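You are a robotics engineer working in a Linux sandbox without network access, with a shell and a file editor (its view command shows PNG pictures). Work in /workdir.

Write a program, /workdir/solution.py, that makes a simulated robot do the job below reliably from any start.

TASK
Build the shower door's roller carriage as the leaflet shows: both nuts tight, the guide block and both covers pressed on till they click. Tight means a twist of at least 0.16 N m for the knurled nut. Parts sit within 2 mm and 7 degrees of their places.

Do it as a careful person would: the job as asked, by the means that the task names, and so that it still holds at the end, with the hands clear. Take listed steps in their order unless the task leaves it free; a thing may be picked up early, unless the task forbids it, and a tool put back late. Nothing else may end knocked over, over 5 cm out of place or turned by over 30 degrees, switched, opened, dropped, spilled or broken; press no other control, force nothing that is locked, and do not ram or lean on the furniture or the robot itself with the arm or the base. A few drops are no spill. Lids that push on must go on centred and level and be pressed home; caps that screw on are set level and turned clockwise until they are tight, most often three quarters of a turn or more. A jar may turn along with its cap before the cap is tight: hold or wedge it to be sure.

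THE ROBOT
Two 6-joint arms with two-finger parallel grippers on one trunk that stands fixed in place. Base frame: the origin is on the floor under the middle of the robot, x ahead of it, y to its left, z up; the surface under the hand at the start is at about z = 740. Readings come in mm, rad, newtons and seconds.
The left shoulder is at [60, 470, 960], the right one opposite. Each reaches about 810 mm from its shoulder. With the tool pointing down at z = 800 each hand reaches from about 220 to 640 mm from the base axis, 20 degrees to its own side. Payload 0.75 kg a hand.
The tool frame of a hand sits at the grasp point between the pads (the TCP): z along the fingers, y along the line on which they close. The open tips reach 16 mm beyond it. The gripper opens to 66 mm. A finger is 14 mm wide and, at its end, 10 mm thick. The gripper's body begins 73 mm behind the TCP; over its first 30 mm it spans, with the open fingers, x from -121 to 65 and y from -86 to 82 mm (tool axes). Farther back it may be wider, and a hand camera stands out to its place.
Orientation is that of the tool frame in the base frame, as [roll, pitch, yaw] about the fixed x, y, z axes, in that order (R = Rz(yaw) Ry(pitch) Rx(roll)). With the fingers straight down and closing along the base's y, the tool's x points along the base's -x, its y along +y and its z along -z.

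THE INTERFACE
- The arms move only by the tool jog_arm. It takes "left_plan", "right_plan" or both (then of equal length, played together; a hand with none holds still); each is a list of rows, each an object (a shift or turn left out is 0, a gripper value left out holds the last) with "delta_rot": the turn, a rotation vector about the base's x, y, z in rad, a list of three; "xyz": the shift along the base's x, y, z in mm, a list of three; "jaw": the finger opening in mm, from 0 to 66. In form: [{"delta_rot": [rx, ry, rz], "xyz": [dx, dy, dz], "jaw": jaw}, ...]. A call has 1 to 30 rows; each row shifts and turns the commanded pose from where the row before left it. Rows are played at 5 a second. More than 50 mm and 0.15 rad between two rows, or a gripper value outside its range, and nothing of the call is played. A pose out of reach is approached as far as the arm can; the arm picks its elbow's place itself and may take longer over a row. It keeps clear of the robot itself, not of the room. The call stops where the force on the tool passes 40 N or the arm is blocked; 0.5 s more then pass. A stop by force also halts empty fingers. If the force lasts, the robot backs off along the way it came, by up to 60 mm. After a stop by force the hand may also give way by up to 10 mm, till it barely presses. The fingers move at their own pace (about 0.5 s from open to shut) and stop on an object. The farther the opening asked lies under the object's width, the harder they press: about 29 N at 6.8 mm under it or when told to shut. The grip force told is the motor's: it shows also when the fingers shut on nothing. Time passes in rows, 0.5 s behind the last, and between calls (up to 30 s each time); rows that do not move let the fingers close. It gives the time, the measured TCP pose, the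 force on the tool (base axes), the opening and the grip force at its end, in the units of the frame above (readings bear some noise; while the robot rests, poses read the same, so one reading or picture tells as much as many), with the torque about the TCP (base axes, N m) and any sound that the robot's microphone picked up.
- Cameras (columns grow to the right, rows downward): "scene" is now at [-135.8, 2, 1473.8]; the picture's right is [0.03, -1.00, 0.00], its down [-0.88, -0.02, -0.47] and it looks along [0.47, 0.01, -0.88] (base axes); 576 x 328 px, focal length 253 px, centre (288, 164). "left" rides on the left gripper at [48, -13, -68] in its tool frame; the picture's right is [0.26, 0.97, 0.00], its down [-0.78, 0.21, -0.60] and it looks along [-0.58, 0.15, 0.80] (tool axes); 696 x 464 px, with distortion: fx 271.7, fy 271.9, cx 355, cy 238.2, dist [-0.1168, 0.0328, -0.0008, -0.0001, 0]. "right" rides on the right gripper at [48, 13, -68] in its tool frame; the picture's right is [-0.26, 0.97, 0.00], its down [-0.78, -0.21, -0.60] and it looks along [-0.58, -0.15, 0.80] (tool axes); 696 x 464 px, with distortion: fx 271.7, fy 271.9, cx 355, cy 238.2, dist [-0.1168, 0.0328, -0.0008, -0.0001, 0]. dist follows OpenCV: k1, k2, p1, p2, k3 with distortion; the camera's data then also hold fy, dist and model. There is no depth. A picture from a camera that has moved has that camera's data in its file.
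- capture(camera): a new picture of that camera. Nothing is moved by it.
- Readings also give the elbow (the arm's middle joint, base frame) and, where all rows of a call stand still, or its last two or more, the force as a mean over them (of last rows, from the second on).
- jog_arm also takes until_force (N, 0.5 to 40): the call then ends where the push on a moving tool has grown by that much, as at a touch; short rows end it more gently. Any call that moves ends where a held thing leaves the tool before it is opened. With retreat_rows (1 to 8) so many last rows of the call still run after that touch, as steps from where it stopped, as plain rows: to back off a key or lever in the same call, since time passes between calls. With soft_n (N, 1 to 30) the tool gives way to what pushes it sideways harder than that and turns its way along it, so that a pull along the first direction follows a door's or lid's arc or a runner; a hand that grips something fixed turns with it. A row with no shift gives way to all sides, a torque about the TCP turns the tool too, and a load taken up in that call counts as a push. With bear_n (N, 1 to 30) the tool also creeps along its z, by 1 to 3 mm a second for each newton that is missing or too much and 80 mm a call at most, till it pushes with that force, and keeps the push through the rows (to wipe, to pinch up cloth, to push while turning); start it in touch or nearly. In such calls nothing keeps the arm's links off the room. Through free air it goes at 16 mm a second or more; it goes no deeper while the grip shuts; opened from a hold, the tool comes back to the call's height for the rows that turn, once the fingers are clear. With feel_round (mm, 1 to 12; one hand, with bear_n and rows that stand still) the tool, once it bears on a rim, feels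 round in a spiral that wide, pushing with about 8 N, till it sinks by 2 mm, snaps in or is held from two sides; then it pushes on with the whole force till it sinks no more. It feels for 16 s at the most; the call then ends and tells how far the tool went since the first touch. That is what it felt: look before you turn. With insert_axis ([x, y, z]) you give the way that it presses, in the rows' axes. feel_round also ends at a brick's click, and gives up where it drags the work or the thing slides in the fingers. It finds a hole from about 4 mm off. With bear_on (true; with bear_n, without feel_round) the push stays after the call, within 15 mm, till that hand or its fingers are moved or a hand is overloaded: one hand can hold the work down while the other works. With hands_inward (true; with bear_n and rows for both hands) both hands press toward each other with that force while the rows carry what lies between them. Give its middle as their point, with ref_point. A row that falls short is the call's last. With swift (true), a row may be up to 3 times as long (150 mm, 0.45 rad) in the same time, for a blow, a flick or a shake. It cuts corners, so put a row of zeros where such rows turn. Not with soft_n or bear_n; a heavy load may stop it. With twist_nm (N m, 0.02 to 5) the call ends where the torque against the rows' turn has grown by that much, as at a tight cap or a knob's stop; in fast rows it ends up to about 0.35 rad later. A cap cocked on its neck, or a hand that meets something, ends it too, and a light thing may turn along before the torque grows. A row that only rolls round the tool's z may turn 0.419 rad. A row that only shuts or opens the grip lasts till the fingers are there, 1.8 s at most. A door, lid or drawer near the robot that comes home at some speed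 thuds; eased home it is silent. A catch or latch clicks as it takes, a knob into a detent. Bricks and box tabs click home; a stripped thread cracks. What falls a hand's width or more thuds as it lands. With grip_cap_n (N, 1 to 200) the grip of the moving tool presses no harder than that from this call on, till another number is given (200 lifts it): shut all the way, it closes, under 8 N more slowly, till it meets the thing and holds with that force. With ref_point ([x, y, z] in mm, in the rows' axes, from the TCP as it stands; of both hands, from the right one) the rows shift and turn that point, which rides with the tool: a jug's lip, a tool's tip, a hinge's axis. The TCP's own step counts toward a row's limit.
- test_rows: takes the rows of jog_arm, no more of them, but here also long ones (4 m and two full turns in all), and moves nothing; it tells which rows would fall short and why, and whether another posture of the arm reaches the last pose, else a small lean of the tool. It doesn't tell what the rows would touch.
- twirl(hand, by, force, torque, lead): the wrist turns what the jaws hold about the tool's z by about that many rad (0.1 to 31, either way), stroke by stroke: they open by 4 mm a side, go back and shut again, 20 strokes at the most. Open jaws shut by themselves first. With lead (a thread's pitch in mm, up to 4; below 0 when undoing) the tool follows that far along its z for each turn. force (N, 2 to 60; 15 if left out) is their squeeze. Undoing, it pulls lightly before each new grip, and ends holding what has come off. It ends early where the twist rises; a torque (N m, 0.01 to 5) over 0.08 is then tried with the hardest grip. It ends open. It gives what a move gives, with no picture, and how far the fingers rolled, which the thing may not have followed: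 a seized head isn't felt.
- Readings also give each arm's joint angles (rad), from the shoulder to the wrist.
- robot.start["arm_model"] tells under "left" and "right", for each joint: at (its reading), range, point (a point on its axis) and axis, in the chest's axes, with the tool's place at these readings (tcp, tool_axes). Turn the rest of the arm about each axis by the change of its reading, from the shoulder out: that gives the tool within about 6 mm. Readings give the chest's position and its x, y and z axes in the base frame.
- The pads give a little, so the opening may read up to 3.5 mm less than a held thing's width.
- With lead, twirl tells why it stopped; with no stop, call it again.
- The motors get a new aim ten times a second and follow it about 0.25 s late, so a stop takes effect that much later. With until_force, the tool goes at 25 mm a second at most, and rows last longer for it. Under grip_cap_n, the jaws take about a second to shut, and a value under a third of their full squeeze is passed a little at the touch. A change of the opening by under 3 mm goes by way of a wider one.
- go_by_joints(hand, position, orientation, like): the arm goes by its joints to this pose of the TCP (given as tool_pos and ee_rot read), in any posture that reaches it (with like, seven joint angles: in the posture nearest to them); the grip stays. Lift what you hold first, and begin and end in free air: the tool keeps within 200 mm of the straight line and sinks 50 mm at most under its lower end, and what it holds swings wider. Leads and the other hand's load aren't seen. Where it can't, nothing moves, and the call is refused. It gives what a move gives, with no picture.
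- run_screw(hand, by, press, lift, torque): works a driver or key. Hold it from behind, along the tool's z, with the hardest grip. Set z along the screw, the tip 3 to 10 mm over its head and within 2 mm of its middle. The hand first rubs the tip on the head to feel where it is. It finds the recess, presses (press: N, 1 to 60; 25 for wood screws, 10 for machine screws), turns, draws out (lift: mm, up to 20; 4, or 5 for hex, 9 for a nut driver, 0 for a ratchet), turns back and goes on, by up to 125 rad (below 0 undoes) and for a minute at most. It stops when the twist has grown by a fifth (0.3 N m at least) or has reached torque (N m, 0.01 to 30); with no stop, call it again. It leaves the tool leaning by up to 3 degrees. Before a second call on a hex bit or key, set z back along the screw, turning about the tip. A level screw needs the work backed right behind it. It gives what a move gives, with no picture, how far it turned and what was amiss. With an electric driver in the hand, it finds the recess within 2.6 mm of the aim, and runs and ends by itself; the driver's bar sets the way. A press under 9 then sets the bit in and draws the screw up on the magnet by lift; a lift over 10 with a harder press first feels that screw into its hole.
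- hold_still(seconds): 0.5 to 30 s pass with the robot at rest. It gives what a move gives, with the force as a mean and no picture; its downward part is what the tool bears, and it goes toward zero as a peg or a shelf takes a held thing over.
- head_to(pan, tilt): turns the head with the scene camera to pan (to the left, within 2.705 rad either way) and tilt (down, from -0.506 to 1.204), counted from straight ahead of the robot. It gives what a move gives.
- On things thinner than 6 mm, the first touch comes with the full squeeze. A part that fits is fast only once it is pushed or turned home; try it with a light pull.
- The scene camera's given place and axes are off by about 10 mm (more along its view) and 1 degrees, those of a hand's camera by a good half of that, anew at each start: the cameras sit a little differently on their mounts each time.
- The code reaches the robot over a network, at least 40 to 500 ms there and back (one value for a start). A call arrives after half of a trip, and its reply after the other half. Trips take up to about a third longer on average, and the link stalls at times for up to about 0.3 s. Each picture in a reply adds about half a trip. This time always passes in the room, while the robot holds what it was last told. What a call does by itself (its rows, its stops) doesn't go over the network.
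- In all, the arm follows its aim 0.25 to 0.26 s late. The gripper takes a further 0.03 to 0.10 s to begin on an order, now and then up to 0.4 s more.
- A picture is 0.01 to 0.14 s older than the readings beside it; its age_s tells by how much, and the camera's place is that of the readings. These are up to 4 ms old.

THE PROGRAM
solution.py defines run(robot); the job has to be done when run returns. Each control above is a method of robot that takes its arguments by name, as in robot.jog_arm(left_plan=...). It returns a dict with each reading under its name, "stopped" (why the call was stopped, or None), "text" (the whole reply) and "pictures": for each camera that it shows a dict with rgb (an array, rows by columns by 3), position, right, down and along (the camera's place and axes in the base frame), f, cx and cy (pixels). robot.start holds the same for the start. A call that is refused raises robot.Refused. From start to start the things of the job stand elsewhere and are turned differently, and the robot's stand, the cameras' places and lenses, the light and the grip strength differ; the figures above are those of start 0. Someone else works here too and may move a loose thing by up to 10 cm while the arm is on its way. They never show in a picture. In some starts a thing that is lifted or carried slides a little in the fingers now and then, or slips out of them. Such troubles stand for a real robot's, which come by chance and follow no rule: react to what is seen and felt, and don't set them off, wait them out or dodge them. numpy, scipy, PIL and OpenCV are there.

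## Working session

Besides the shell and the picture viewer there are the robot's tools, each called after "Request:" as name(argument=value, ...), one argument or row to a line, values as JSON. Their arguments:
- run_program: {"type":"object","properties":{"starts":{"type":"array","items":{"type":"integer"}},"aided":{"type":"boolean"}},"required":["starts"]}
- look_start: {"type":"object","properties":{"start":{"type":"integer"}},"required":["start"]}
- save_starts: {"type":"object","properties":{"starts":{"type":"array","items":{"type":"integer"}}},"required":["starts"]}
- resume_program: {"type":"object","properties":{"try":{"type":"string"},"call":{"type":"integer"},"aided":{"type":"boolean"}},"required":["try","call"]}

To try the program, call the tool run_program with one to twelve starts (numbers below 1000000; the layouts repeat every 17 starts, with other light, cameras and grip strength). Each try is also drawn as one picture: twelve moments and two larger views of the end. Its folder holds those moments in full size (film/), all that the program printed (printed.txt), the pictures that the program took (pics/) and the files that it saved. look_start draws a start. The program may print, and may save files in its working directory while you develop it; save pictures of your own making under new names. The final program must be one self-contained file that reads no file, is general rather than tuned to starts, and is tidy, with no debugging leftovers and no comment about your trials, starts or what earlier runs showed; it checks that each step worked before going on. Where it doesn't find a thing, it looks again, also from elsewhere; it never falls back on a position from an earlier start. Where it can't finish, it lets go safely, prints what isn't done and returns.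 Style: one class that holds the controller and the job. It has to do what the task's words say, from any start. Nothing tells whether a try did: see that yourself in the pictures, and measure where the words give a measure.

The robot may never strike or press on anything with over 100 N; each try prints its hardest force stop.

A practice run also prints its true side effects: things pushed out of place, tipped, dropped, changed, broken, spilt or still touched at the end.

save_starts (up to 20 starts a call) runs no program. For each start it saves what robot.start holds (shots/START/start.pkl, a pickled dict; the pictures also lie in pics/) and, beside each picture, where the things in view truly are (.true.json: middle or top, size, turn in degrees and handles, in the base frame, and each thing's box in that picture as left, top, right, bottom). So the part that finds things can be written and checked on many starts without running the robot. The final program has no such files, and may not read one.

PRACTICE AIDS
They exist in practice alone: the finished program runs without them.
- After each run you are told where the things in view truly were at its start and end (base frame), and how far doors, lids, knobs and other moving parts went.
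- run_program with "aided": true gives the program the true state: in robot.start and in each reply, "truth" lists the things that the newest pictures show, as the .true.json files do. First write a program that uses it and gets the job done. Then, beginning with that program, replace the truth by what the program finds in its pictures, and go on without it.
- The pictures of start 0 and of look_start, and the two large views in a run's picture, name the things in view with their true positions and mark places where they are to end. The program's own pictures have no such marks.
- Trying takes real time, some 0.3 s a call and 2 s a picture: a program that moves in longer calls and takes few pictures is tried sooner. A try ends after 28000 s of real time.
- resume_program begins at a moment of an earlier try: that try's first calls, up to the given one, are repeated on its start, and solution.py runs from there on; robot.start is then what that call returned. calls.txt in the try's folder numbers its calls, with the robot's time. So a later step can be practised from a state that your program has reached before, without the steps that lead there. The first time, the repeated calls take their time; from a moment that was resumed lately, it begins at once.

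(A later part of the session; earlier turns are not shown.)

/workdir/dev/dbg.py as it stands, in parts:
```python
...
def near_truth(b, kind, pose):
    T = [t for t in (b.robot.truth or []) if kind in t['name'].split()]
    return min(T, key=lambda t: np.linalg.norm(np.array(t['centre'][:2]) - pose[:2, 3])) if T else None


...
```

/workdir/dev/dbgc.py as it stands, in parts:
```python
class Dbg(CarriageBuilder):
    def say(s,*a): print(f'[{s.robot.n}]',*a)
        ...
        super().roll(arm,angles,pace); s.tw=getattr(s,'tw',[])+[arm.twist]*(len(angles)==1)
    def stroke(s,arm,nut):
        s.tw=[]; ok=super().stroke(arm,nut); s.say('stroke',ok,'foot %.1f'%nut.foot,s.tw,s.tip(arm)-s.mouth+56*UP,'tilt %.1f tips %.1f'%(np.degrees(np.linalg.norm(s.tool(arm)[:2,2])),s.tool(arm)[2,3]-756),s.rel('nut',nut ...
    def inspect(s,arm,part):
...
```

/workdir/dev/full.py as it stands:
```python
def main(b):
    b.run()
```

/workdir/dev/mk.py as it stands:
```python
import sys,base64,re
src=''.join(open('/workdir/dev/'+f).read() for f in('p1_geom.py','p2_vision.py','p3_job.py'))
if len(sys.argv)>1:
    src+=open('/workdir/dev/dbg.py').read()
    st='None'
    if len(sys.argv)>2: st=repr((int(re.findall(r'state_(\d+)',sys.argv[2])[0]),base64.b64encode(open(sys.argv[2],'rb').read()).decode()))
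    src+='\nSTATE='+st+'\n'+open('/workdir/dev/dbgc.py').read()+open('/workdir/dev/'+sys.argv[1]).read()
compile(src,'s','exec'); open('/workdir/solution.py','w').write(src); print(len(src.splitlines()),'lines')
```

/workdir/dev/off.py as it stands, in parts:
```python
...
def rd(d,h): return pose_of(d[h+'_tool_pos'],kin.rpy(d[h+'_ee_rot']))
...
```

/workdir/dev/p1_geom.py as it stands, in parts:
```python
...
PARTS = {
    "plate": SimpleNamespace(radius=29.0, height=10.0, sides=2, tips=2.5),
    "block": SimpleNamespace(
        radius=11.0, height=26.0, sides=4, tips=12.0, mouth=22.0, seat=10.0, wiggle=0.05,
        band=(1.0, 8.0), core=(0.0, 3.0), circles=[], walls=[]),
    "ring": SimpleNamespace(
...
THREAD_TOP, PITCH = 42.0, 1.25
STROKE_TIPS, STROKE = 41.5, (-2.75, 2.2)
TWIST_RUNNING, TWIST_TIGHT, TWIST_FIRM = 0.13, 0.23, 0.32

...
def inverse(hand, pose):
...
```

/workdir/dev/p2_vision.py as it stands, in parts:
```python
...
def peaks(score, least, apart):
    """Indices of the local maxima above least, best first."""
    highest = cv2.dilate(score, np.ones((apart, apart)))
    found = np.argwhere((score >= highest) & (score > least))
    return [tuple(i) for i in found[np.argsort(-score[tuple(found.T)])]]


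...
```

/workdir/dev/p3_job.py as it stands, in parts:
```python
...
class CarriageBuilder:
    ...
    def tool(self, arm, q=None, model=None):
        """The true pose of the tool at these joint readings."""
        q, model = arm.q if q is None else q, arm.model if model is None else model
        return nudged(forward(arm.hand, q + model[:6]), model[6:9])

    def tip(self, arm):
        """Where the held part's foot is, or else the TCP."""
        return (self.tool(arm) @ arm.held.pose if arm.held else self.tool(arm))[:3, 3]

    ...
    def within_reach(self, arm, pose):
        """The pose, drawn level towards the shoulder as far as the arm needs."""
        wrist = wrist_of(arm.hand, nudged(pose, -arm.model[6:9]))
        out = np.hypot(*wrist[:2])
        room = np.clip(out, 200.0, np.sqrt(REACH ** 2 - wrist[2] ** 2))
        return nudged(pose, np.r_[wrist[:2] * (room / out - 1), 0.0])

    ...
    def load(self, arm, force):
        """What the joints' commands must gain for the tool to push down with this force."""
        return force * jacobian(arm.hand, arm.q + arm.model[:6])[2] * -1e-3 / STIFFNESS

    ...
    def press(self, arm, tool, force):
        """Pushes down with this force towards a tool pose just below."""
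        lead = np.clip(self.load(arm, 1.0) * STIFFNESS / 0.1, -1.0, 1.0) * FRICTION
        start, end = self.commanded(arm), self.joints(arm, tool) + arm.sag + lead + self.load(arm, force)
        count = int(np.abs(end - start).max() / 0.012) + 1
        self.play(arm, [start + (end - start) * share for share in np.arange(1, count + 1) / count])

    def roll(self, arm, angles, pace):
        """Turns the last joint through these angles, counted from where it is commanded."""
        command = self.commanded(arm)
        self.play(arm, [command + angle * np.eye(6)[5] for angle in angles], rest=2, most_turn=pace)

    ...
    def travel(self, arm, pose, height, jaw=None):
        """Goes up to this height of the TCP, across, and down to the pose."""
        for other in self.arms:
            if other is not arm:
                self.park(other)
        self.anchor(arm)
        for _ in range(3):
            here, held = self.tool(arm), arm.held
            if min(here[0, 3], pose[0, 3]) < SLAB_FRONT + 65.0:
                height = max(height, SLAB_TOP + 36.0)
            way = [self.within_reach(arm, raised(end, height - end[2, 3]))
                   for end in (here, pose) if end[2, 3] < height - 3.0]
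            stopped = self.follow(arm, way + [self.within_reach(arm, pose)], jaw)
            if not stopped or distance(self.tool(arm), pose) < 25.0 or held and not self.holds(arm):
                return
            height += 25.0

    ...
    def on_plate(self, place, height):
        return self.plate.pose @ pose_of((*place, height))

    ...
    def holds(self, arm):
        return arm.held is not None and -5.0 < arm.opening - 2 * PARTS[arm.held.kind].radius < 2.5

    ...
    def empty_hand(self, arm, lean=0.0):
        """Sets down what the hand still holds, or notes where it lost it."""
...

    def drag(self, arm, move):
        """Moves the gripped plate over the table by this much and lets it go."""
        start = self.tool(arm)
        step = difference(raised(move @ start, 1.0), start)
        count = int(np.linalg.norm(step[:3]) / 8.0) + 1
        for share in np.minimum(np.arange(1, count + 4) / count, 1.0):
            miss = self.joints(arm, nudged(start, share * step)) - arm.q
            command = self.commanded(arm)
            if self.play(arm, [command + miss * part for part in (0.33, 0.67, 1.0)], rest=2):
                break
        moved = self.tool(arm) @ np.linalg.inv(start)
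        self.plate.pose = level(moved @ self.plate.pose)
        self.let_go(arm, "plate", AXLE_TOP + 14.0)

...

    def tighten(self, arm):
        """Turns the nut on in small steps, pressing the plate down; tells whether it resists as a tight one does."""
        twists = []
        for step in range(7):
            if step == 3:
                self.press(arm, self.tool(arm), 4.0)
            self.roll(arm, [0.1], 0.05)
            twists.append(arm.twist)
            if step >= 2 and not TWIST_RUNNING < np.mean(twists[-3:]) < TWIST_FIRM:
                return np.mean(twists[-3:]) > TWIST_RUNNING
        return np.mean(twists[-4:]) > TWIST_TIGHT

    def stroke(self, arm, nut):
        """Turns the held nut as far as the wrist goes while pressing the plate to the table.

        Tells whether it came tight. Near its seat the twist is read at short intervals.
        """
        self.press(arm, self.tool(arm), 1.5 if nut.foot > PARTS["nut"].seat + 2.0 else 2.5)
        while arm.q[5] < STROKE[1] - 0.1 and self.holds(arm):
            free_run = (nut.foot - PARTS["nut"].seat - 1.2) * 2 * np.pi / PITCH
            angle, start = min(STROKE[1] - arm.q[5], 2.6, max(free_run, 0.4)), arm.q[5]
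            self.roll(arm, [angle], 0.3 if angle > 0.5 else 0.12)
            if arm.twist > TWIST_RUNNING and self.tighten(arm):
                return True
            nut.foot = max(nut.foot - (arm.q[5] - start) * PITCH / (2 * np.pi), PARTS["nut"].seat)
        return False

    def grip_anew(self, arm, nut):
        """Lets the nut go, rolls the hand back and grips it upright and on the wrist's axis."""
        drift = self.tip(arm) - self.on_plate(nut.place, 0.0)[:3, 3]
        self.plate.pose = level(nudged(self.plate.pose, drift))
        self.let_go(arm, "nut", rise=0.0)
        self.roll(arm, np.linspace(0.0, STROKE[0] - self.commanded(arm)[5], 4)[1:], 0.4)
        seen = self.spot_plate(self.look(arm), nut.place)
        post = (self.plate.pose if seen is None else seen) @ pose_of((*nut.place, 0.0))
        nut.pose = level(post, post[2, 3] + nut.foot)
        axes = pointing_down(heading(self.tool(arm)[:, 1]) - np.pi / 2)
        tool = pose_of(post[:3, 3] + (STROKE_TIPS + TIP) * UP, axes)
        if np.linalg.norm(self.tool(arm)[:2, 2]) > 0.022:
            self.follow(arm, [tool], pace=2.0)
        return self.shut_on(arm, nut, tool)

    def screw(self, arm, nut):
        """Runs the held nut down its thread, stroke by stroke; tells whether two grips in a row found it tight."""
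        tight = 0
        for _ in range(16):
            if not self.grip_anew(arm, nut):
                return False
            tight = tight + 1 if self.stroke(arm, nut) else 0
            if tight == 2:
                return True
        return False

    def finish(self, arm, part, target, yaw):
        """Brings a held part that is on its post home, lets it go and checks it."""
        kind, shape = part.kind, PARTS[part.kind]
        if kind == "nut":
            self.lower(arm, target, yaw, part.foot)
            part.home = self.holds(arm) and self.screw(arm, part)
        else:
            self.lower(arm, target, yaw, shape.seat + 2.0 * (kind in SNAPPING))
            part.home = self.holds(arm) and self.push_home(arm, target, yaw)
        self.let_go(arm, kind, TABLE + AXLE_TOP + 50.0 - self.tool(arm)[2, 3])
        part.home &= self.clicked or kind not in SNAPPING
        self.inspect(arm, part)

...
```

Request:
resume_program(
  try="021_start0",
  call=250,
  aided=true,
)

```text
start 0: the program ran to its end; ended at 1109 s after 326 calls; force stops 0; side effects: none; picture: runs/022_start0/film.png
truly, at the start (base frame, mm): carriage plate middle [364.0, -115.0, 768.0], turned 159.0 degrees; spacer ring middle [535.0, -78.0, 745.0], turned 0.0 degrees; ball bearing middle [339.0, 60.0, 747.0], turned 34.0 degrees; grooved wheel middle [456.0, 8.0, 749.0], turned 159.0 degrees; spacer ring middle [489.0, -223.0, 745.0], turned 118.0 degrees; ball bearing middle [504.0, -126.0, 747.0], turned -66.0 degrees; grooved wheel middle [379.0, -244.0, 749.0], turned 125.0 degrees; knurled nut middle [473.0, 81.0, 747.0], turned -146.0 degrees; axle cover middle [463.0, 230.0, 750.0], turned -49.0 degrees; knurled nut middle [449.0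, -333.0, 747.0], turned -120.0 degrees; axle cover middle [476.0, 139.0, 750.0], turned 166.0 degrees; guide block middle [359.0, -394.0, 753.0], turned -46.0 degrees
truly, at the end (base frame, mm): carriage plate middle [354.0, -121.0, 768.0], turned 154.0 degrees; grooved wheel middle [400.0, -145.0, 768.0], turned -170.0 degrees; grooved wheel middle [308.0, -99.0, 768.0], turned 113.0 degrees; knurled nut middle [401.0, -145.0, 781.0], turned -115.0 degrees; axle cover middle [401.0, -145.0, 789.0], turned -46.0 degrees; axle cover middle [307.0, -100.0, 789.0], turned 143.0 degrees; guide block middle [361.0, -107.0, 763.0], turned -28.0 degrees
.62] in tool [-2.96 -2.   55.24]
[527] spot cover True m0.52 s1.00 [ 0.07 -0.01] in tool [ 3.91  0.27 25.56]
[528] shut True [ 3.77  0.   25.09] tilt 0.2 w 34.1 g 27.4
[531] held cover m0.73 [ 4.28 -0.5  25.2 ] [ 0.51 -0.5   0.11 -0.21  0.04 -0.04] w 34.1
[531] plate ['m0.72 s0.99', 'm0.72 s0.99'] [ 1.06 -0.32 -0.16  0.08 -0.36  0.38]
[533] held cover m0.74 [ 4.09 -0.54 25.38] [-0.19 -0.04  0.17 -0.22  0.34 -0.09] w 34.1
[536]   peck off [-1.04 -0.6  -6.  ] Fz 4.5 true [-0.26 -1.8 ] foot 41 tilt 1 plate [354.0, -121.0] 154.0
[536] enter cover True 3
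[537] heard: snap
[537]   press 4.0 at [-0.65  0.03 38.69] Fz 17.0 w 34.1 true [-0.26 -0.8 ] foot 39 tilt 0 plate [354.0, -121.0] 154.0
[541] plate ['m0.66 s0.92', 'm0.65 s0.92'] [ 0.48  0.68 -0.48  0.2  -0.6  -0.26]
[541] INSPECT cover True -> True foot 38.5 there calls 1 true [-0.26 -0.8 ] foot 39 tilt 0 plate [354.0, -121.0] 154.0
[541] checkpoint ==== cover t=1039.9
[541] plan cover left [461.71 222.86] yaw 0.00 lean 0.00 gap 80.0 -> [346.02   0.  ] yaw 0.00 gap 37.5
[544] spot cover True m0.54 s1.00 [0.45 2.42] in tool [ 0.79  1.76 55.06]
[547] spot cover True m0.50 s1.00 [-0.06  0.19] in tool [ 3.64  1.04 26.44]
[548] shut True [ 3.56  0.   26.03] tilt 0.2 w 33.8 g 26.1
[551] held cover m0.69 [ 4.12 -0.49 26.18] [ 0.56 -0.49  0.14 -0.02  0.75  0.02] w 33.8
[556] checkpoint ==== cover t=1070.4
[556] plan cover right [345.45   1.  ] yaw 0.00 lean 0.00 gap 35.5 -> (-52.0, 0.0) yaw 0.79 gap 14.7
[559] spot cover True m0.90 s1.00 [ 0.25 -0.27] in tool [-5.38 -1.23 52.84]
[562] spot cover True m0.50 s1.00 [-0.33 -0.04] in tool [ 3.4  -0.45 22.49]
[563] settle 1 [-0.2   0.66 -2.51] -> [-0.08 -0.36 -1.26]
[564] shut True [ 3.19  0.   24.64] tilt 0.6 w 34.0 g 26.0
[567] held cover m0.88 [ 2.08 -0.84 24.69] [-1.11 -0.84  0.06  0.15  0.53  0.01] w 34.0
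[567] plate ['m0.64 s1.00', 'm0.65 s1.00'] [-0.75 -0.04  0.16  0.24 -0.07  0.03]
[569] held cover m0.88 [ 2.14 -0.9  24.74] [ 0.05 -0.06  0.05  0.16  0.27  0.  ] w 34.0
[570]   peck off [-0.2  -0.08 -5.38] Fz 6.0 true [ 0.26 -2.2 ] foot 44 tilt 1 plate [354.0, -121.0] 154.0
[570] enter cover True 1
[571] heard: snap
[571]   press 4.0 at [ 0.15  0.5  37.5 ] Fz 13.4 w 34.0 true [ 0.26 -1.2 ] foot 39 tilt 0 plate [354.0, -121.0] 154.0
[575] plate ['m0.68 s0.70', 'm0.67 s0.70'] [-0.56 -0.52  0.27 -0.45 -0.06 -0.29]
[575] INSPECT cover True -> True foot 38.5 there calls 1 true [ 0.26 -1.2 ] foot 39 tilt 0 plate [354.0, -121.0] 154.0
The carriage is built.
calls 576 cpu 68
```

```bash
cd /workdir; grep -v "spot \|held " runs/022_start0/printed.txt | cut -c1-250 | head -130
```

```text
[250] checkpoint ==== nut t=494.4
[250] plan nut right [ 442.63 -336.72] yaw 0.00 lean 0.00 gap 75.5 -> (52.0, 0.0) yaw -0.26 gap 15.7
[256] shut True [ 3.95  0.   20.89] tilt 0.1 w 27.0 g 28.9
[259] plate ['m0.56 s0.83', 'm0.57 s0.83'] [ 1.1  -0.22 -0.03 -0.02 -0.22 -0.32]
[263]   peck off [-0.57 -1.21 -5.06] Fz 4.4 true [-0.79 -1.48] foot 51 tilt 0 plate [363.0, -118.0] 158.0
[263] enter nut True 2
[264]   press 2.0 at [-0.67 -1.02 41.85] Fz 12.3 w 27.0 true [ 0.55 -0.64] foot 42 tilt 0 plate [362.0, -118.0] 159.0
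[268] plate ['m0.54 s0.61', 'm0.54 s0.61', 'm0.54 s0.61'] [-0.24  1.89 -0.36  0.32 -0.23  0.44]
[271] settle 3 [3.07 3.36 6.39] -> [0.34 0.37 2.  ]
[272] shut True [-0.48 -0.   17.61] tilt 1.3 w 26.8 g 29.4
[273]   press 1.5 at [-1.03  0.16 41.48] Fz 7.9 w 26.8 true [-0.79 -1.48] foot 42 tilt 0 plate [362.0, -118.0] 158.0
[275] stroke False foot 41.0 [0.03, 0.06] [-1.73 -0.9  40.34] tilt 1.6 tips 41.7 true [-0.45 -0.64] foot 41 tilt 0 plate [362.0, -119.0] 159.0
[279] plate ['m0.51 s0.55', 'm0.53 s0.55', 'm0.53 s0.55'] [ 0.01  0.84 -0.83  0.48  0.25 -0.24]
[281] shut True [-1.22  0.   18.53] tilt 0.4 w 26.6 g 27.9
[282]   press 1.5 at [-1.68  0.2  40.48] Fz 10.9 w 26.4 true [ 0.21 -1.48] foot 41 tilt 0 plate [361.0, -118.0] 158.0
[284] stroke False foot 40.0 [0.04, 0.12] [-2.43 -1.04 39.25] tilt 0.0 tips 41.6 true [-0.45 -0.64] foot 40 tilt 0 plate [361.0, -119.0] 159.0
[288] plate ['m0.58 s0.55', 'm0.60 s0.55', 'm0.60 s0.55'] [-0.26  1.39 -0.64  0.56 -0.24  0.37]
[289] shut True [-0.8  -0.   19.26] tilt 0.0 w 27.0 g 26.9
[290]   press 1.5 at [-2.67  0.04 39.4 ] Fz 11.7 w 27.0 true [-0.79 -1.48] foot 40 tilt 0 plate [361.0, -118.0] 158.0
[292] stroke False foot 39.0 [0.05, -0.03] [-2.81 -0.12 38.31] tilt 0.1 tips 41.3 true [ 0.55 -0.64] foot 39 tilt 0 plate [360.0, -118.0] 159.0
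[296] plate ['m0.61 s0.55', 'm0.61 s0.55', 'm0.61 s0.55'] [-0.38  0.39 -0.67  0.5  -0.1  -0.12]
[297] shut True [-1.11  0.   20.06] tilt 0.2 w 26.6 g 29.0
[298]   press 1.5 at [-3.28  0.8  38.47] Fz 11.7 w 26.8 true [-0.79 -1.48] foot 39 tilt 0 plate [360.0, -117.0] 158.0
[300] stroke False foot 38.1 [0.13, 0.06] [-3.15  0.34 37.4 ] tilt 0.2 tips 41.2 true [-0.79 -1.48] foot 38 tilt 0 plate [360.0, -117.0] 158.0
[304] plate ['m0.55 s0.54', 'm0.54 s0.54', 'm0.54 s0.54'] [-0.01  0.76 -0.2   0.2  -0.54 -0.1 ]
[305] shut True [-0.71  0.   21.05] tilt 0.2 w 26.6 g 28.6
[306]   press 1.5 at [-3.4   1.69 37.51] Fz 11.8 w 26.6 true [-0.79 -0.48] foot 38 tilt 0 plate [360.0, -117.0] 158.0
[308] stroke False foot 37.1 [0.09, 0.05] [-3.83  1.56 36.3 ] tilt 0.4 tips 41.1 true [-0.79 -0.48] foot 37 tilt 0 plate [360.0, -117.0] 158.0
[312] plate ['m0.59 s0.55', 'm0.59 s0.55', 'm0.59 s0.55'] [-0.14  0.37 -0.71  0.47 -0.05 -0.27]
[313] settle 1 [-0.25  1.57  0.99] -> [-0.25 -0.15  0.94]
[314] shut True [ 0.51 -0.   21.5 ] tilt 0.2 w 27.2 g 28.0
[315]   press 1.5 at [-3.5   1.62 36.4 ] Fz 10.4 w 27.2 true [-0.79 -0.48] foot 37 tilt 0 plate [360.0, -117.0] 158.0
[317] stroke False foot 36.1 [0.08, 0.0] [-3.59  1.16 35.45] tilt 0.5 tips 40.7 true [ 0.21 -0.48] foot 36 tilt 0 plate [359.0, -117.0] 158.0
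[321] plate ['m0.55 s0.56', 'm0.55 s0.56', 'm0.55 s0.56'] [-0.63  0.7  -0.8   0.59  0.17 -0.1 ]
[322] shut True [-0.35 -0.   22.68] tilt 0.5 w 26.4 g 27.6
[323]   press 1.5 at [-3.73  1.34 35.56] Fz 11.3 w 26.4 true [ 0.21 -0.48] foot 36 tilt 0 plate [359.0, -117.0] 158.0
[326] stroke False foot 35.1 [0.05, 0.04, -0.01] [-4.15  1.19 34.48] tilt 0.5 tips 40.9 true [ 0.21 -0.48] foot 35 tilt 0 plate [359.0, -117.0] 158.0
[330] plate ['m0.64 s0.56', 'm0.64 s0.56', 'm0.64 s0.56'] [-0.18  1.15 -0.71  0.47 -0.02  0.11]
[331] settle 1 [0.01 1.54 1.06] -> [ 0.72 -0.48  1.32]
[332] shut True [-0.16 -0.   23.7 ] tilt 0.8 w 26.9 g 27.3
[333]   press 2.5 at [-3.75  1.3  34.49] Fz 9.3 w 26.9 true [ 0.21 -0.48] foot 35 tilt 0 plate [359.0, -117.0] 158.0
[345]   press 4.0 at [-5.41  0.87 32.69] Fz 11.4 w 26.4 true [-0.79 -1.48] foot 34 tilt 0 plate [359.0, -117.0] 158.0
[347] stroke True foot 34.6 [0.0, 0.06, 0.01, 0.02, 0.03, 0.1, 0.1, 0.19, 0.2, 0.2, 0.29, 0.35, 0.37] [-5.46  0.95 32.42] tilt 1.5 tips 39.9 true [-0.79 -1.48] foot 34 tilt 0 plate [359.0, -117.0] 158.0
[351] plate ['m0.58 s0.55', 'm0.58 s0.55', 'm0.58 s0.55'] [ 0.79  0.84 -1.01  0.61  0.41 -0.22]
[352] settle 1 [-1.15  1.25 -0.11] -> [0.21 0.21 0.21]
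[353] shut True [-0.06 -0.   23.24] tilt 1.6 w 26.5 g 25.9
[354]   press 2.5 at [-4.22  1.36 34.03] Fz 8.9 w 26.5 true [-0.79 -0.48] foot 34 tilt 0 plate [359.0, -117.0] 158.0
[360]   press 4.0 at [-7.51  2.42 31.08] Fz 13.2 w 26.4 true [-0.79 -0.48] foot 34 tilt 0 plate [359.0, -117.0] 158.0
[362] stroke True foot 34.5 [0.06, 0.22, 0.1, 0.17, 0.37, 0.32, 0.31] [-8.94  4.4  30.65] tilt 2.0 tips 37.7 true [-0.79 -0.48] foot 34 tilt 0 plate [359.0, -117.0] 158.0
[366] plate ['m0.64 s0.52', 'm0.63 s0.52', 'm0.64 s0.52'] [ 1.33  0.45 -0.75  0.24 -0.53  0.35]
[366] INSPECT nut True -> True foot 34.0 there calls 1 true [-0.79 -0.48] foot 34 tilt 0 plate [359.0, -117.0] 158.0
[366] checkpoint ==== nut t=707.6
[366] plan nut left [469.5   76.72] yaw -0.26 lean 0.00 gap 15.7 -> [370.02 -12.  ] yaw 0.00 gap 30.6
[374] settle 2 [-0.29  1.73 -1.59] -> [ 0.03  0.42 -1.72]
[375] shut True [ 2.42 -0.   19.78] tilt 0.3 w 26.3 g 27.7
[383] checkpoint ==== nut t=744.2
[383] plan nut right [370.49 -12.49] yaw 0.00 lean 0.00 gap 39.9 -> (-52.0, 0.0) yaw 0.79 gap 13.3
[390] shut True [ 3.58 -0.   20.43] tilt 0.2 w 26.8 g 29.0
[393] plate ['m0.63 s1.00', 'm0.64 s1.00'] [-0.28 -0.74  0.11  0.05 -0.35 -0.34]
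[398]   peck off [-0.66 -0.54 -5.61] Fz 4.8 true [-1.21 -1.52] foot 50 tilt 0 plate [359.0, -117.0] 158.0
[398] enter nut True 3
[399]   press 2.0 at [-0.25 -0.96 41.68] Fz 12.3 w 26.8 true [-0.21 -0.52] foot 42 tilt 0 plate [358.0, -118.0] 158.0
[403] plate ['m0.56 s0.62', 'm0.55 s0.62', 'm0.55 s0.62'] [-0.76  0.95  0.21  0.07 -0.2   0.03]
[405] settle 2 [0.3  3.46 5.47] -> [0.23 0.2  1.86]
[406] shut True [-0.53 -0.   17.25] tilt 0.3 w 27.0 g 28.9
[407]   press 1.5 at [-0.89 -0.04 41.86] Fz 12.2 w 27.0 true [-0.21 -1.52] foot 42 tilt 0 plate [358.0, -117.0] 158.0
[409] stroke False foot 41.0 [0.03, 0.08] [-1.3  -0.56 40.69] tilt 0.1 tips 42.3 true [0.13 0.32] foot 41 tilt 0 plate [358.0, -118.0] 157.0
[413] plate ['m0.54 s0.57', 'm0.53 s0.57', 'm0.53 s0.57'] [-0.13  0.64 -0.29  0.12 -0.12  0.04]
[414] settle 1 [1.24 1.   2.21] -> [-0.59 -0.99 -0.86]
[415] shut True [ 0.82 -0.   15.62] tilt 0.4 w 26.6 g 28.5
[416]   press 1.5 at [-1.13 -0.64 40.3 ] Fz 9.5 w 26.6 true [-0.21 -0.52] foot 41 tilt 0 plate [358.0, -118.0] 158.0
[418] stroke False foot 40.0 [0.1, 0.13] [-1.75 -1.55 39.46] tilt 0.8 tips 39.5 true [ 0.13 -0.68] foot 40 tilt 0 plate [358.0, -118.0] 157.0
[422] plate ['m0.59 s0.54', 'm0.59 s0.54', 'm0.59 s0.54'] [-0.56  1.05 -0.77  0.35  0.01 -0.65]
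[424] settle 2 [ 1.86  0.41 -0.82] -> [ 0.75 -0.28 -0.35]
[425] shut True [ 0.2  -0.   17.25] tilt 1.0 w 27.3 g 28.9
[426]   press 1.5 at [-2.09 -1.98 38.43] Fz 9.3 w 27.3 true [-0.87 -1.68] foot 40 tilt 0 plate [358.0, -118.0] 157.0
[428] stroke False foot 39.1 [-0.01, 0.04] [-2.52 -1.95 37.37] tilt 1.2 tips 39.0 true [-0.87 -0.68] foot 39 tilt 0 plate [358.0, -119.0] 157.0
[432] plate ['m0.58 s0.54', 'm0.58 s0.54', 'm0.58 s0.54'] [ 0.16  0.62 -0.36  0.11 -0.15 -0.22]
[433] shut True [-0.9  -0.   17.01] tilt 1.1 w 26.8 g 29.1
[434]   press 1.5 at [-2.42 -1.86 37.98] Fz 10.4 w 26.8 true [-0.87 -1.68] foot 39 tilt 0 plate [358.0, -118.0] 157.0
[436] stroke False foot 38.1 [0.02, 0.02] [-2.7  -1.86 36.42] tilt 1.5 tips 37.8 true [-0.87 -1.68] foot 38 tilt 0 plate [358.0, -118.0] 157.0
[440] plate ['m0.55 s0.55', 'm0.56 s0.56', 'm0.56 s0.56'] [ 0.53  0.38 -0.02 -0.01 -0.28 -0.04]
[442] settle 1 [0.49 1.24 2.37] -> [-1.43 -0.35 -1.44]
[443] shut True [ 1.28 -0.   18.  ] tilt 0.2 w 26.6 g 27.6
[444]   press 1.5 at [-1.95 -1.79 37.71] Fz 11.4 w 26.6 true [ 0.13 -1.68] foot 38 tilt 0 plate [357.0, -118.0] 157.0
[446] stroke False foot 37.1 [0.11, 0.13] [-3.11 -3.19 37.  ] tilt 0.8 tips 39.4 true [-0.5  -0.85] foot 37 tilt 0 plate [357.0, -119.0] 156.0
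[450] plate ['m0.52 s0.51', 'm0.53 s0.51', 'm0.53 s0.51'] [-0.19  0.23 -0.24 -0.   -0.21 -0.99]
[451] settle 1 [2.33 1.52 0.43] -> [0.31 1.06 0.38]
[452] shut True [-0.98  0.   20.91] tilt 1.0 w 26.9 g 27.7
[453]   press 1.5 at [-3.53 -3.64 36.23] Fz 11.5 w 26.9 true [-0.5  -1.85] foot 37 tilt 0 plate [356.0, -119.0] 156.0
[455] stroke False foot 36.1 [0.13, 0.1] [-4.49 -4.21 34.91] tilt 1.6 tips 40.2 true [-0.5  -0.85] foot 36 tilt 0 plate [356.0, -120.0] 156.0
[459] plate ['m0.57 s0.51', 'm0.57 s0.51', 'm0.57 s0.51'] [ 0.41  0.66  0.46  0.01 -0.12 -0.84]
[461] shut True [-0.57 -0.   22.5 ] tilt 0.1 w 26.3 g 26.8
[462]   press 1.5 at [-4.31 -4.38 35.75] Fz 10.4 w 26.3 true [-0.13 -0.02] foot 36 tilt 0 plate [356.0, -120.0] 155.0
[465] stroke False foot 35.1 [0.04, 0.11, 0.1] [-4.96 -5.31 34.84] tilt 0.4 tips 41.7 true [-1.13 -1.02] foot 35 tilt 0 plate [356.0, -120.0] 155.0
[469] plate ['m0.58 s0.49', 'm0.58 s0.49', 'm0.58 s0.49'] [ 0.49  0.38  0.26 -0.23 -0.23 -0.2 ]
[470] shut True [-0.47  0.   22.93] tilt 0.2 w 27.0 g 27.8
[471]   press 2.5 at [-4.63 -4.5  34.87] Fz 12.3 w 27.0 true [-1.13 -1.02] foot 35 tilt 0 plate [356.0, -120.0] 155.0
[482] stroke True foot 34.6 [0.01, 0.01, 0.01, 0.01, -0.02, 0.08, 0.11, 0.19, 0.32, 0.37, 0.38] [-6.52 -5.13 33.12] tilt 1.0 tips 40.4 true [-0.13 -1.02] foot 34 tilt 0 plate [355.0, -120.0] 155.0
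[486] plate ['m0.65 s0.49', 'm0.65 s0.49', 'm0.65 s0.49'] [ 0.84 -0.38  0.32 -0.05 -0.18 -0.8 ]
[487] settle 1 [ 0.5   2.09 -0.18] -> [ 0.1   0.49 -0.11]
[488] shut True [ 0.95 -0.   22.84] tilt 1.5 w 27.0 g 27.7
[489]   press 2.5 at [-5.71 -6.76 34.28] Fz 11.7 w 27.0 true [-0.74 -1.2 ] foot 34 tilt 0 plate [355.0, -121.0] 154.0
[494]   press 4.0 at [-7.58 -6.99 31.23] Fz 15.3 w 26.6 true [-0.74 -1.2 ] foot 34 tilt 0 plate [355.0, -121.0] 154.0
[497] stroke True foot 34.6 [0.39, 0.27, 0.18, 0.08, 0.16, 0.4, 0.41] [-9.82 -5.18 30.26] tilt 1.9 tips 37.5 true [ 0.26 -1.2 ] foot 34 tilt 0 plate [354.0, -121.0] 154.0
[501] plate ['m0.65 s0.94', 'm0.64 s0.94', 'm0.64 s0.94'] [ 0.01 -0.74  1.11 -0.03 -0.16  0.02]
[503] plate ['m0.64 s0.83', 'm0.65 s0.83', 'm0.65 s0.83'] [-0.32 -0.5  -0.1   0.26 -0.27 -0.27]
[503] INSPECT nut True -> True foot 34.0 there calls 3 true [ 0.26 -1.2 ] foot 34 tilt 0 plate [354.0, -121.0] 154.0
[503] checkpoint ==== cover t=968.0
[503] plan cover left [473.72 134.46] yaw 0.00 lean 0.00 gap 30.8 -> [346.02   0.  ] yaw 0.00 gap 40.2
[512] settle 3 [3.49 0.3  1.63] -> [ 0.56 -0.65  1.2 ]
[513] shut True [ 3.1   0.   26.56] tilt 1.3 w 34.0 g 26.2
[521] checkpoint ==== cover t=1004.1
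[521] plan cover right [347.49   0.06] yaw 0.00 lean 0.00 gap 41.6 -> (52.0, 0.0) yaw 0.00 gap 11.5
[528] shut True [ 3.77  0.   25.09] tilt 0.2 w 34.1 g 27.4
[531] plate ['m0.72 s0.99', 'm0.72 s0.99'] [ 1.06 -0.32 -0.16  0.08 -0.36  0.38]
[536]   peck off [-1.04 -0.6  -6.  ] Fz 4.5 true [-0.26 -1.8 ] foot 41 tilt 1 plate [354.0, -121.0] 154.0
[536] enter cover True 3
[537] heard: snap
[537]   press 4.0 at [-0.65  0.03 38.69] Fz 17.0 w 34.1 true [-0.26 -0.8 ] foot 39 tilt 0 plate [354.0, -121.0] 154.0
[541] plate ['m0.66 s0.92', 'm0.65 s0.92'] [ 0.48  0.68 -0.48  0.2  -0.6  -0.26]
[541] INSPECT cover True -> True foot 38.5 there calls 1 true [-0.26 -0.8 ] foot 39 tilt 0 plate [354.0, -121.0] 154.0
[541] checkpoint ==== cover t=1039.9
[541] plan cover left [461.71 222.86] yaw 0.00 lean 0.00 gap 80.0 -> [346.02   0.  ] yaw 0.00 gap 37.5
[548] shut True [ 3.56  0.   26.03] tilt 0.2 w 33.8 g 26.1
[556] checkpoint ==== cover t=1070.4
[556] plan cover right [345.45   1.  ] yaw 0.00 lean 0.00 gap 35.5 -> (-52.0, 0.0) yaw 0.79 gap 14.7
[563] settle 1 [-0.2   0.66 -2.51] -> [-0.08 -0.36 -1.26]
[564] shut True [ 3.19  0.   24.64] tilt 0.6 w 34.0 g 26.0
[567] plate ['m0.64 s1.00', 'm0.65 s1.00'] [-0.75 -0.04  0.16  0.24 -0.07  0.03]
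```

```bash
cd /workdir/dev; export OMP_NUM_THREADS=1; cat > tw.py <<'EOF'
from off import *
run=sys.argv[1]; L=pickle.load(open(f'/workdir/runs/{run}/log.pkl','rb')); h=sys.argv[2]
for a,b in zip(sys.argv[3::2],sys.argv[4::2]):
  for d in L:
    if int(a)<=d['n']<=int(b):
        T=d.get('truth') or []
        P=[t for t in T if 'plate' in t['name']]; 
        s=''
        if 'left_width' in d:
            p=rd(d,h); q=inverse(h,p); last=p
            s='q6 %.3f Mz %.2f Fz %.1f w %.1f g %.0f z %.1f'%(q[5],d[h+'_moment'][2],d[h+'_contact_force'][2],d[h+'_width'],d[h+'_grip_force'],p[2,3])
        N=[t for t in T if 'nut' in t['name']]
        if N and P and 'last' in dir():
            n=min(N,key=lambda t:np.linalg.norm(np.array(t['centre'][:2])-last[:2,3])); s+='  nut yaw %d plate %d rel %d tilt %d'%(n['yaw'],P[0]['yaw'],(n['yaw']-P[0]['yaw'])%360,P[0]['tilt'])
        print(d['n'],d['call'],s)
  print()
EOF
python3 tw.py 022_start0 right 333 366 471 503
```

```text
333 jog_arm q6 -2.750 Mz 0.05 Fz 9.3 w 26.9 g 27 z 798.5  nut yaw 85 plate 158 rel 287 tilt 0
334 jog_arm q6 -2.350 Mz 0.00 Fz 9.2 w 26.9 g 28 z 798.4  nut yaw 62 plate 158 rel 264 tilt 0
335 jog_arm q6 -1.953 Mz 0.06 Fz 9.5 w 26.9 g 28 z 798.3  nut yaw 39 plate 158 rel 241 tilt 0
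336 jog_arm q6 -1.549 Mz 0.01 Fz 9.7 w 26.9 g 27 z 798.2  nut yaw 16 plate 158 rel 218 tilt 0
337 jog_arm q6 -1.147 Mz 0.02 Fz 7.7 w 26.9 g 28 z 798.1  nut yaw -7 plate 158 rel 195 tilt 0
338 jog_arm q6 -0.746 Mz 0.03 Fz 8.4 w 26.9 g 28 z 798.0  nut yaw -29 plate 158 rel 173 tilt 0
339 jog_arm q6 -0.346 Mz 0.10 Fz 6.5 w 26.8 g 28 z 797.8  nut yaw -52 plate 158 rel 150 tilt 0
340 jog_arm q6 0.053 Mz 0.10 Fz 8.2 w 26.8 g 27 z 797.7  nut yaw -75 plate 158 rel 127 tilt 0
341 jog_arm q6 0.448 Mz 0.19 Fz 6.9 w 26.8 g 27 z 797.3  nut yaw -95 plate 158 rel 107 tilt 0
342 jog_arm q6 0.542 Mz 0.20 Fz 6.7 w 26.4 g 26 z 797.0  nut yaw -95 plate 158 rel 107 tilt 0
343 jog_arm q6 0.645 Mz 0.20 Fz 7.4 w 26.4 g 26 z 796.8  nut yaw -100 plate 158 rel 102 tilt 0
344 jog_arm q6 0.728 Mz 0.29 Fz 10.3 w 26.4 g 26 z 796.7  nut yaw -104 plate 158 rel 98 tilt 0
345 jog_arm q6 0.728 Mz 0.07 Fz 11.4 w 26.4 g 26 z 796.6  nut yaw -104 plate 158 rel 98 tilt 0
346 jog_arm q6 0.802 Mz 0.35 Fz 11.7 w 26.4 g 26 z 796.3  nut yaw -106 plate 158 rel 96 tilt 0
347 jog_arm q6 0.901 Mz 0.37 Fz 12.0 w 26.6 g 26 z 796.3  nut yaw -111 plate 158 rel 91 tilt 0
348 jog_arm q6 0.902 Mz 0.04 Fz -0.5 w 26.6 g 26 z 796.6  nut yaw -111 plate 158 rel 91 tilt 0
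349 jog_arm q6 0.901 Mz 0.01 Fz -0.8 w 43.7 g 0 z 796.8  nut yaw -111 plate 158 rel 91 tilt 0
350 jog_arm q6 -2.741 Mz -0.10 Fz -1.2 w 43.7 g 0 z 797.4  nut yaw -111 plate 158 rel 91 tilt 0
351 capture   nut yaw -111 plate 158 rel 91 tilt 0
352 jog_arm q6 -2.743 Mz -0.03 Fz -3.4 w 43.7 g 0 z 797.7  nut yaw -111 plate 158 rel 91 tilt 0
353 jog_arm q6 -2.741 Mz 0.07 Fz -0.3 w 26.5 g 26 z 797.8  nut yaw -111 plate 158 rel 91 tilt 0
354 jog_arm q6 -2.742 Mz 0.08 Fz 8.9 w 26.5 g 26 z 797.5  nut yaw -112 plate 158 rel 90 tilt 0
355 jog_arm q6 -2.349 Mz 0.06 Fz 7.0 w 26.6 g 27 z 796.3  nut yaw -114 plate 158 rel 88 tilt 0
356 jog_arm q6 -1.951 Mz 0.22 Fz 9.1 w 27.0 g 28 z 795.2  nut yaw -114 plate 158 rel 88 tilt 0
357 jog_arm q6 -1.845 Mz 0.10 Fz 6.7 w 26.8 g 27 z 795.0  nut yaw -114 plate 158 rel 88 tilt 0
358 jog_arm q6 -1.742 Mz 0.17 Fz 5.9 w 26.5 g 26 z 794.9  nut yaw -114 plate 158 rel 88 tilt 0
359 jog_arm q6 -1.664 Mz 0.37 Fz 9.1 w 26.5 g 26 z 794.6  nut yaw -114 plate 158 rel 88 tilt 0
360 jog_arm q6 -1.664 Mz 0.02 Fz 13.2 w 26.4 g 25 z 794.5  nut yaw -114 plate 158 rel 88 tilt 0
361 jog_arm q6 -1.581 Mz 0.32 Fz 16.2 w 26.6 g 27 z 794.1  nut yaw -114 plate 158 rel 88 tilt 0
362 jog_arm q6 -1.478 Mz 0.31 Fz 9.3 w 26.8 g 28 z 794.1  nut yaw -114 plate 158 rel 88 tilt 0
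363 jog_arm q6 -1.477 Mz 0.05 Fz -0.4 w 26.8 g 28 z 794.3  nut yaw -114 plate 158 rel 88 tilt 0
364 jog_arm q6 -1.480 Mz -0.06 Fz -1.4 w 42.8 g 0 z 794.4  nut yaw -114 plate 158 rel 88 tilt 0
365 jog_arm q6 -1.468 Mz 0.02 Fz -7.1 w 42.8 g 0 z 848.8  nut yaw -114 plate 158 rel 88 tilt 0
366 capture   nut yaw -114 plate 158 rel 88 tilt 0

471 jog_arm q6 -2.747 Mz -0.03 Fz 12.3 w 27.0 g 28 z 798.9  nut yaw 70 plate 155 rel 275 tilt 0
472 jog_arm q6 -2.354 Mz 0.01 Fz 13.1 w 27.0 g 28 z 798.8  nut yaw 47 plate 155 rel 252 tilt 0
473 jog_arm q6 -1.945 Mz 0.01 Fz 11.4 w 27.0 g 28 z 798.8  nut yaw 24 plate 155 rel 229 tilt 0
474 jog_arm q6 -1.547 Mz 0.01 Fz 11.5 w 27.0 g 28 z 798.6  nut yaw 2 plate 155 rel 207 tilt 0
475 jog_arm q6 -1.144 Mz 0.01 Fz 9.7 w 27.0 g 28 z 798.5  nut yaw -21 plate 155 rel 184 tilt 0
476 jog_arm q6 -0.741 Mz -0.02 Fz 11.7 w 27.0 g 28 z 798.4  nut yaw -44 plate 155 rel 161 tilt 0
477 jog_arm q6 -0.346 Mz 0.08 Fz 9.5 w 27.0 g 28 z 798.1  nut yaw -67 plate 155 rel 138 tilt 0
478 jog_arm q6 0.053 Mz 0.11 Fz 9.4 w 27.0 g 28 z 798.0  nut yaw -90 plate 155 rel 115 tilt 0
479 jog_arm q6 0.443 Mz 0.19 Fz 6.8 w 26.4 g 26 z 797.3  nut yaw -101 plate 155 rel 104 tilt 0
480 jog_arm q6 0.533 Mz 0.32 Fz 9.4 w 26.4 g 26 z 797.2  nut yaw -105 plate 155 rel 100 tilt 0
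481 jog_arm q6 0.623 Mz 0.37 Fz 9.1 w 26.4 g 26 z 797.2  nut yaw -109 plate 155 rel 96 tilt 0
482 jog_arm q6 0.727 Mz 0.38 Fz 8.0 w 26.4 g 26 z 797.0  nut yaw -114 plate 155 rel 91 tilt 0
483 jog_arm q6 0.733 Mz -0.10 Fz 0.4 w 26.4 g 26 z 797.7  nut yaw -114 plate 154 rel 92 tilt 0
484 jog_arm q6 0.735 Mz 0.00 Fz -1.6 w 43.7 g 0 z 799.1  nut yaw -114 plate 154 rel 92 tilt 0
485 jog_arm q6 -2.744 Mz 0.01 Fz 0.0 w 43.7 g 0 z 798.4  nut yaw -114 plate 154 rel 92 tilt 0
486 capture   nut yaw -114 plate 154 rel 92 tilt 0
487 jog_arm q6 -2.750 Mz -0.10 Fz -1.9 w 43.7 g 0 z 798.4  nut yaw -114 plate 154 rel 92 tilt 0
488 jog_arm q6 -2.747 Mz -0.08 Fz -0.1 w 27.0 g 28 z 798.4  nut yaw -115 plate 154 rel 91 tilt 0
489 jog_arm q6 -2.745 Mz 0.01 Fz 11.7 w 27.0 g 28 z 798.0  nut yaw -115 plate 154 rel 91 tilt 0
490 jog_arm q6 -2.379 Mz 0.39 Fz 9.3 w 26.9 g 27 z 796.2  nut yaw -115 plate 154 rel 91 tilt 0
491 jog_arm q6 -2.268 Mz 0.27 Fz 9.2 w 27.0 g 27 z 795.7  nut yaw -115 plate 154 rel 91 tilt 0
492 jog_arm q6 -2.154 Mz 0.18 Fz 10.7 w 26.9 g 28 z 795.4  nut yaw -115 plate 154 rel 91 tilt 0
493 jog_arm q6 -2.048 Mz 0.08 Fz 8.3 w 26.6 g 27 z 795.1  nut yaw -115 plate 154 rel 91 tilt 0
494 jog_arm q6 -2.043 Mz -0.10 Fz 15.3 w 26.6 g 27 z 794.9  nut yaw -115 plate 154 rel 91 tilt 0
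495 jog_arm q6 -1.957 Mz 0.16 Fz 12.0 w 26.4 g 26 z 794.0  nut yaw -115 plate 154 rel 91 tilt 0
496 jog_arm q6 -1.873 Mz 0.40 Fz 12.6 w 26.4 g 26 z 794.1  nut yaw -115 plate 154 rel 91 tilt 0
497 jog_arm q6 -1.774 Mz 0.41 Fz 13.1 w 26.7 g 27 z 793.9  nut yaw -115 plate 154 rel 91 tilt 0
498 jog_arm q6 -1.770 Mz 0.04 Fz -0.5 w 26.7 g 27 z 794.2  nut yaw -115 plate 154 rel 91 tilt 0
499 jog_arm q6 -1.767 Mz 0.00 Fz -1.7 w 42.9 g 0 z 794.3  nut yaw -115 plate 154 rel 91 tilt 0
500 jog_arm q6 -1.768 Mz 0.07 Fz -7.1 w 42.9 g 0 z 847.0  nut yaw -115 plate 154 rel 91 tilt 0
501 capture   nut yaw -115 plate 154 rel 91 tilt 0
502 jog_arm q6 -0.007 Mz 0.07 Fz 5.2 w 65.9 g 0 z 824.1  nut yaw -115 plate 154 rel 91 tilt 0
503 capture   nut yaw -115 plate 154 rel 91 tilt 0
```

```bash
cd /workdir/dev; cat > ed.py <<'EOF'
def sub(f,a,b,cnt=1):
    s=open(f).read(); assert s.count(a)>=1,(f,a); assert cnt!=1 or s.count(a)==1,(f,a,s.count(a)); open(f,'w').write(s.replace(a,b))
def block(f,start,end,new):
    s=open(f).read(); i=s.index(start); j=s.index(end,i); open(f,'w').write(s[:i]+new+s[j:])
G,V,J,D='p1_geom.py','p2_vision.py','p3_job.py','dbgc.py'
EOF
python3 - <<'EOF'
from ed import *
block(J,"    def tighten(","    def grip_anew(",'''    def tighten(self, arm):
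        """Turns the nut on in small steps; tells whether it resists as a tight one does.

        The twist rises and falls as the pads slip over the knurls, so its peaks count.
        """
        twists = []
        while len(twists) < 7 and sum(twist > TWIST_FIRM for twist in twists) < 2:
            self.roll(arm, [0.1], 0.05)
            twists.append(arm.twist)
        return sum(twist > TWIST_TIGHT for twist in twists) >= 2

    def stroke(self, arm, nut):
        """Turns the held nut as far as the wrist goes; tells whether it came tight.

        Near its seat the twist is read at short intervals.
        """
        while arm.q[5] < STROKE[1] - 0.1 and self.holds(arm):
            free_run = (nut.foot - PARTS["nut"].seat - 1.2) * 2 * np.pi / PITCH
            angle, start = min(STROKE[1] - arm.q[5], 2.6, max(free_run, 0.35)), arm.q[5]
            self.roll(arm, [angle], 0.3 if angle > 0.5 else 0.12)
            if arm.twist > TWIST_RUNNING and self.tighten(arm):
                return True
            nut.foot = max(nut.foot - (arm.q[5] - start) * PITCH / (2 * np.pi), PARTS["nut"].seat)
        return False

''')
block(J,"    def screw(","    def finish(",'''    def screw(self, arm, nut):
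        """Runs the held nut down its thread; tells whether two grips in a row found it tight.

        The hand presses down meanwhile, so that the plate does not turn along.
        """
        tight = False
        for _ in range(16):
            if not self.grip_anew(arm, nut):
                return False
            self.press(arm, self.tool(arm), 1.5 if nut.foot > PARTS["nut"].seat + 2.0 else 2.5)
            if tight and self.tighten(arm):
                return True
            tight = self.stroke(arm, nut)
        return False

''')
sub(G,"= 0.13, 0.23, 0.32","= 0.14, 0.22, 0.33")
sub(J,"way + [self.within_reach(arm, pose)], jaw)","way + [self.within_reach(arm, pose)], jaw, 20.0 if held else 40.0)")
sub(D,"    def stroke(s,arm,nut):","""    def tighten(s,arm):
        n=len(s.tw); ok=super().tighten(arm); s.say('  tighten',ok,s.tw[n:],'nut rel',s.nutrel()); return ok
    def nutrel(s):
        P=[t for t in s.robot.truth or [] if 'plate' in t['name']]; t=near_truth(s,'nut',s.on_plate(s.place,0))
        return (t['yaw']-P[0]['yaw'])%360 if P and t else None
    def stroke(s,arm,nut):""")
sub(D,"s.tw=[]; ok=super().stroke","s.tw=[]; ok=super().stroke")
sub(D,"""    def drag(s""","""    def empty_hand(s,arm,*a):
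        if arm.held and not s.holds(arm):
            k=arm.held.kind; s.say('LOST',k,'at',s.tip(arm),'w',arm.opening)
        super().empty_hand(arm,*a)
    def drag(s""")
EOF
python3 mk.py full.py
```

```text
1778 lines
```

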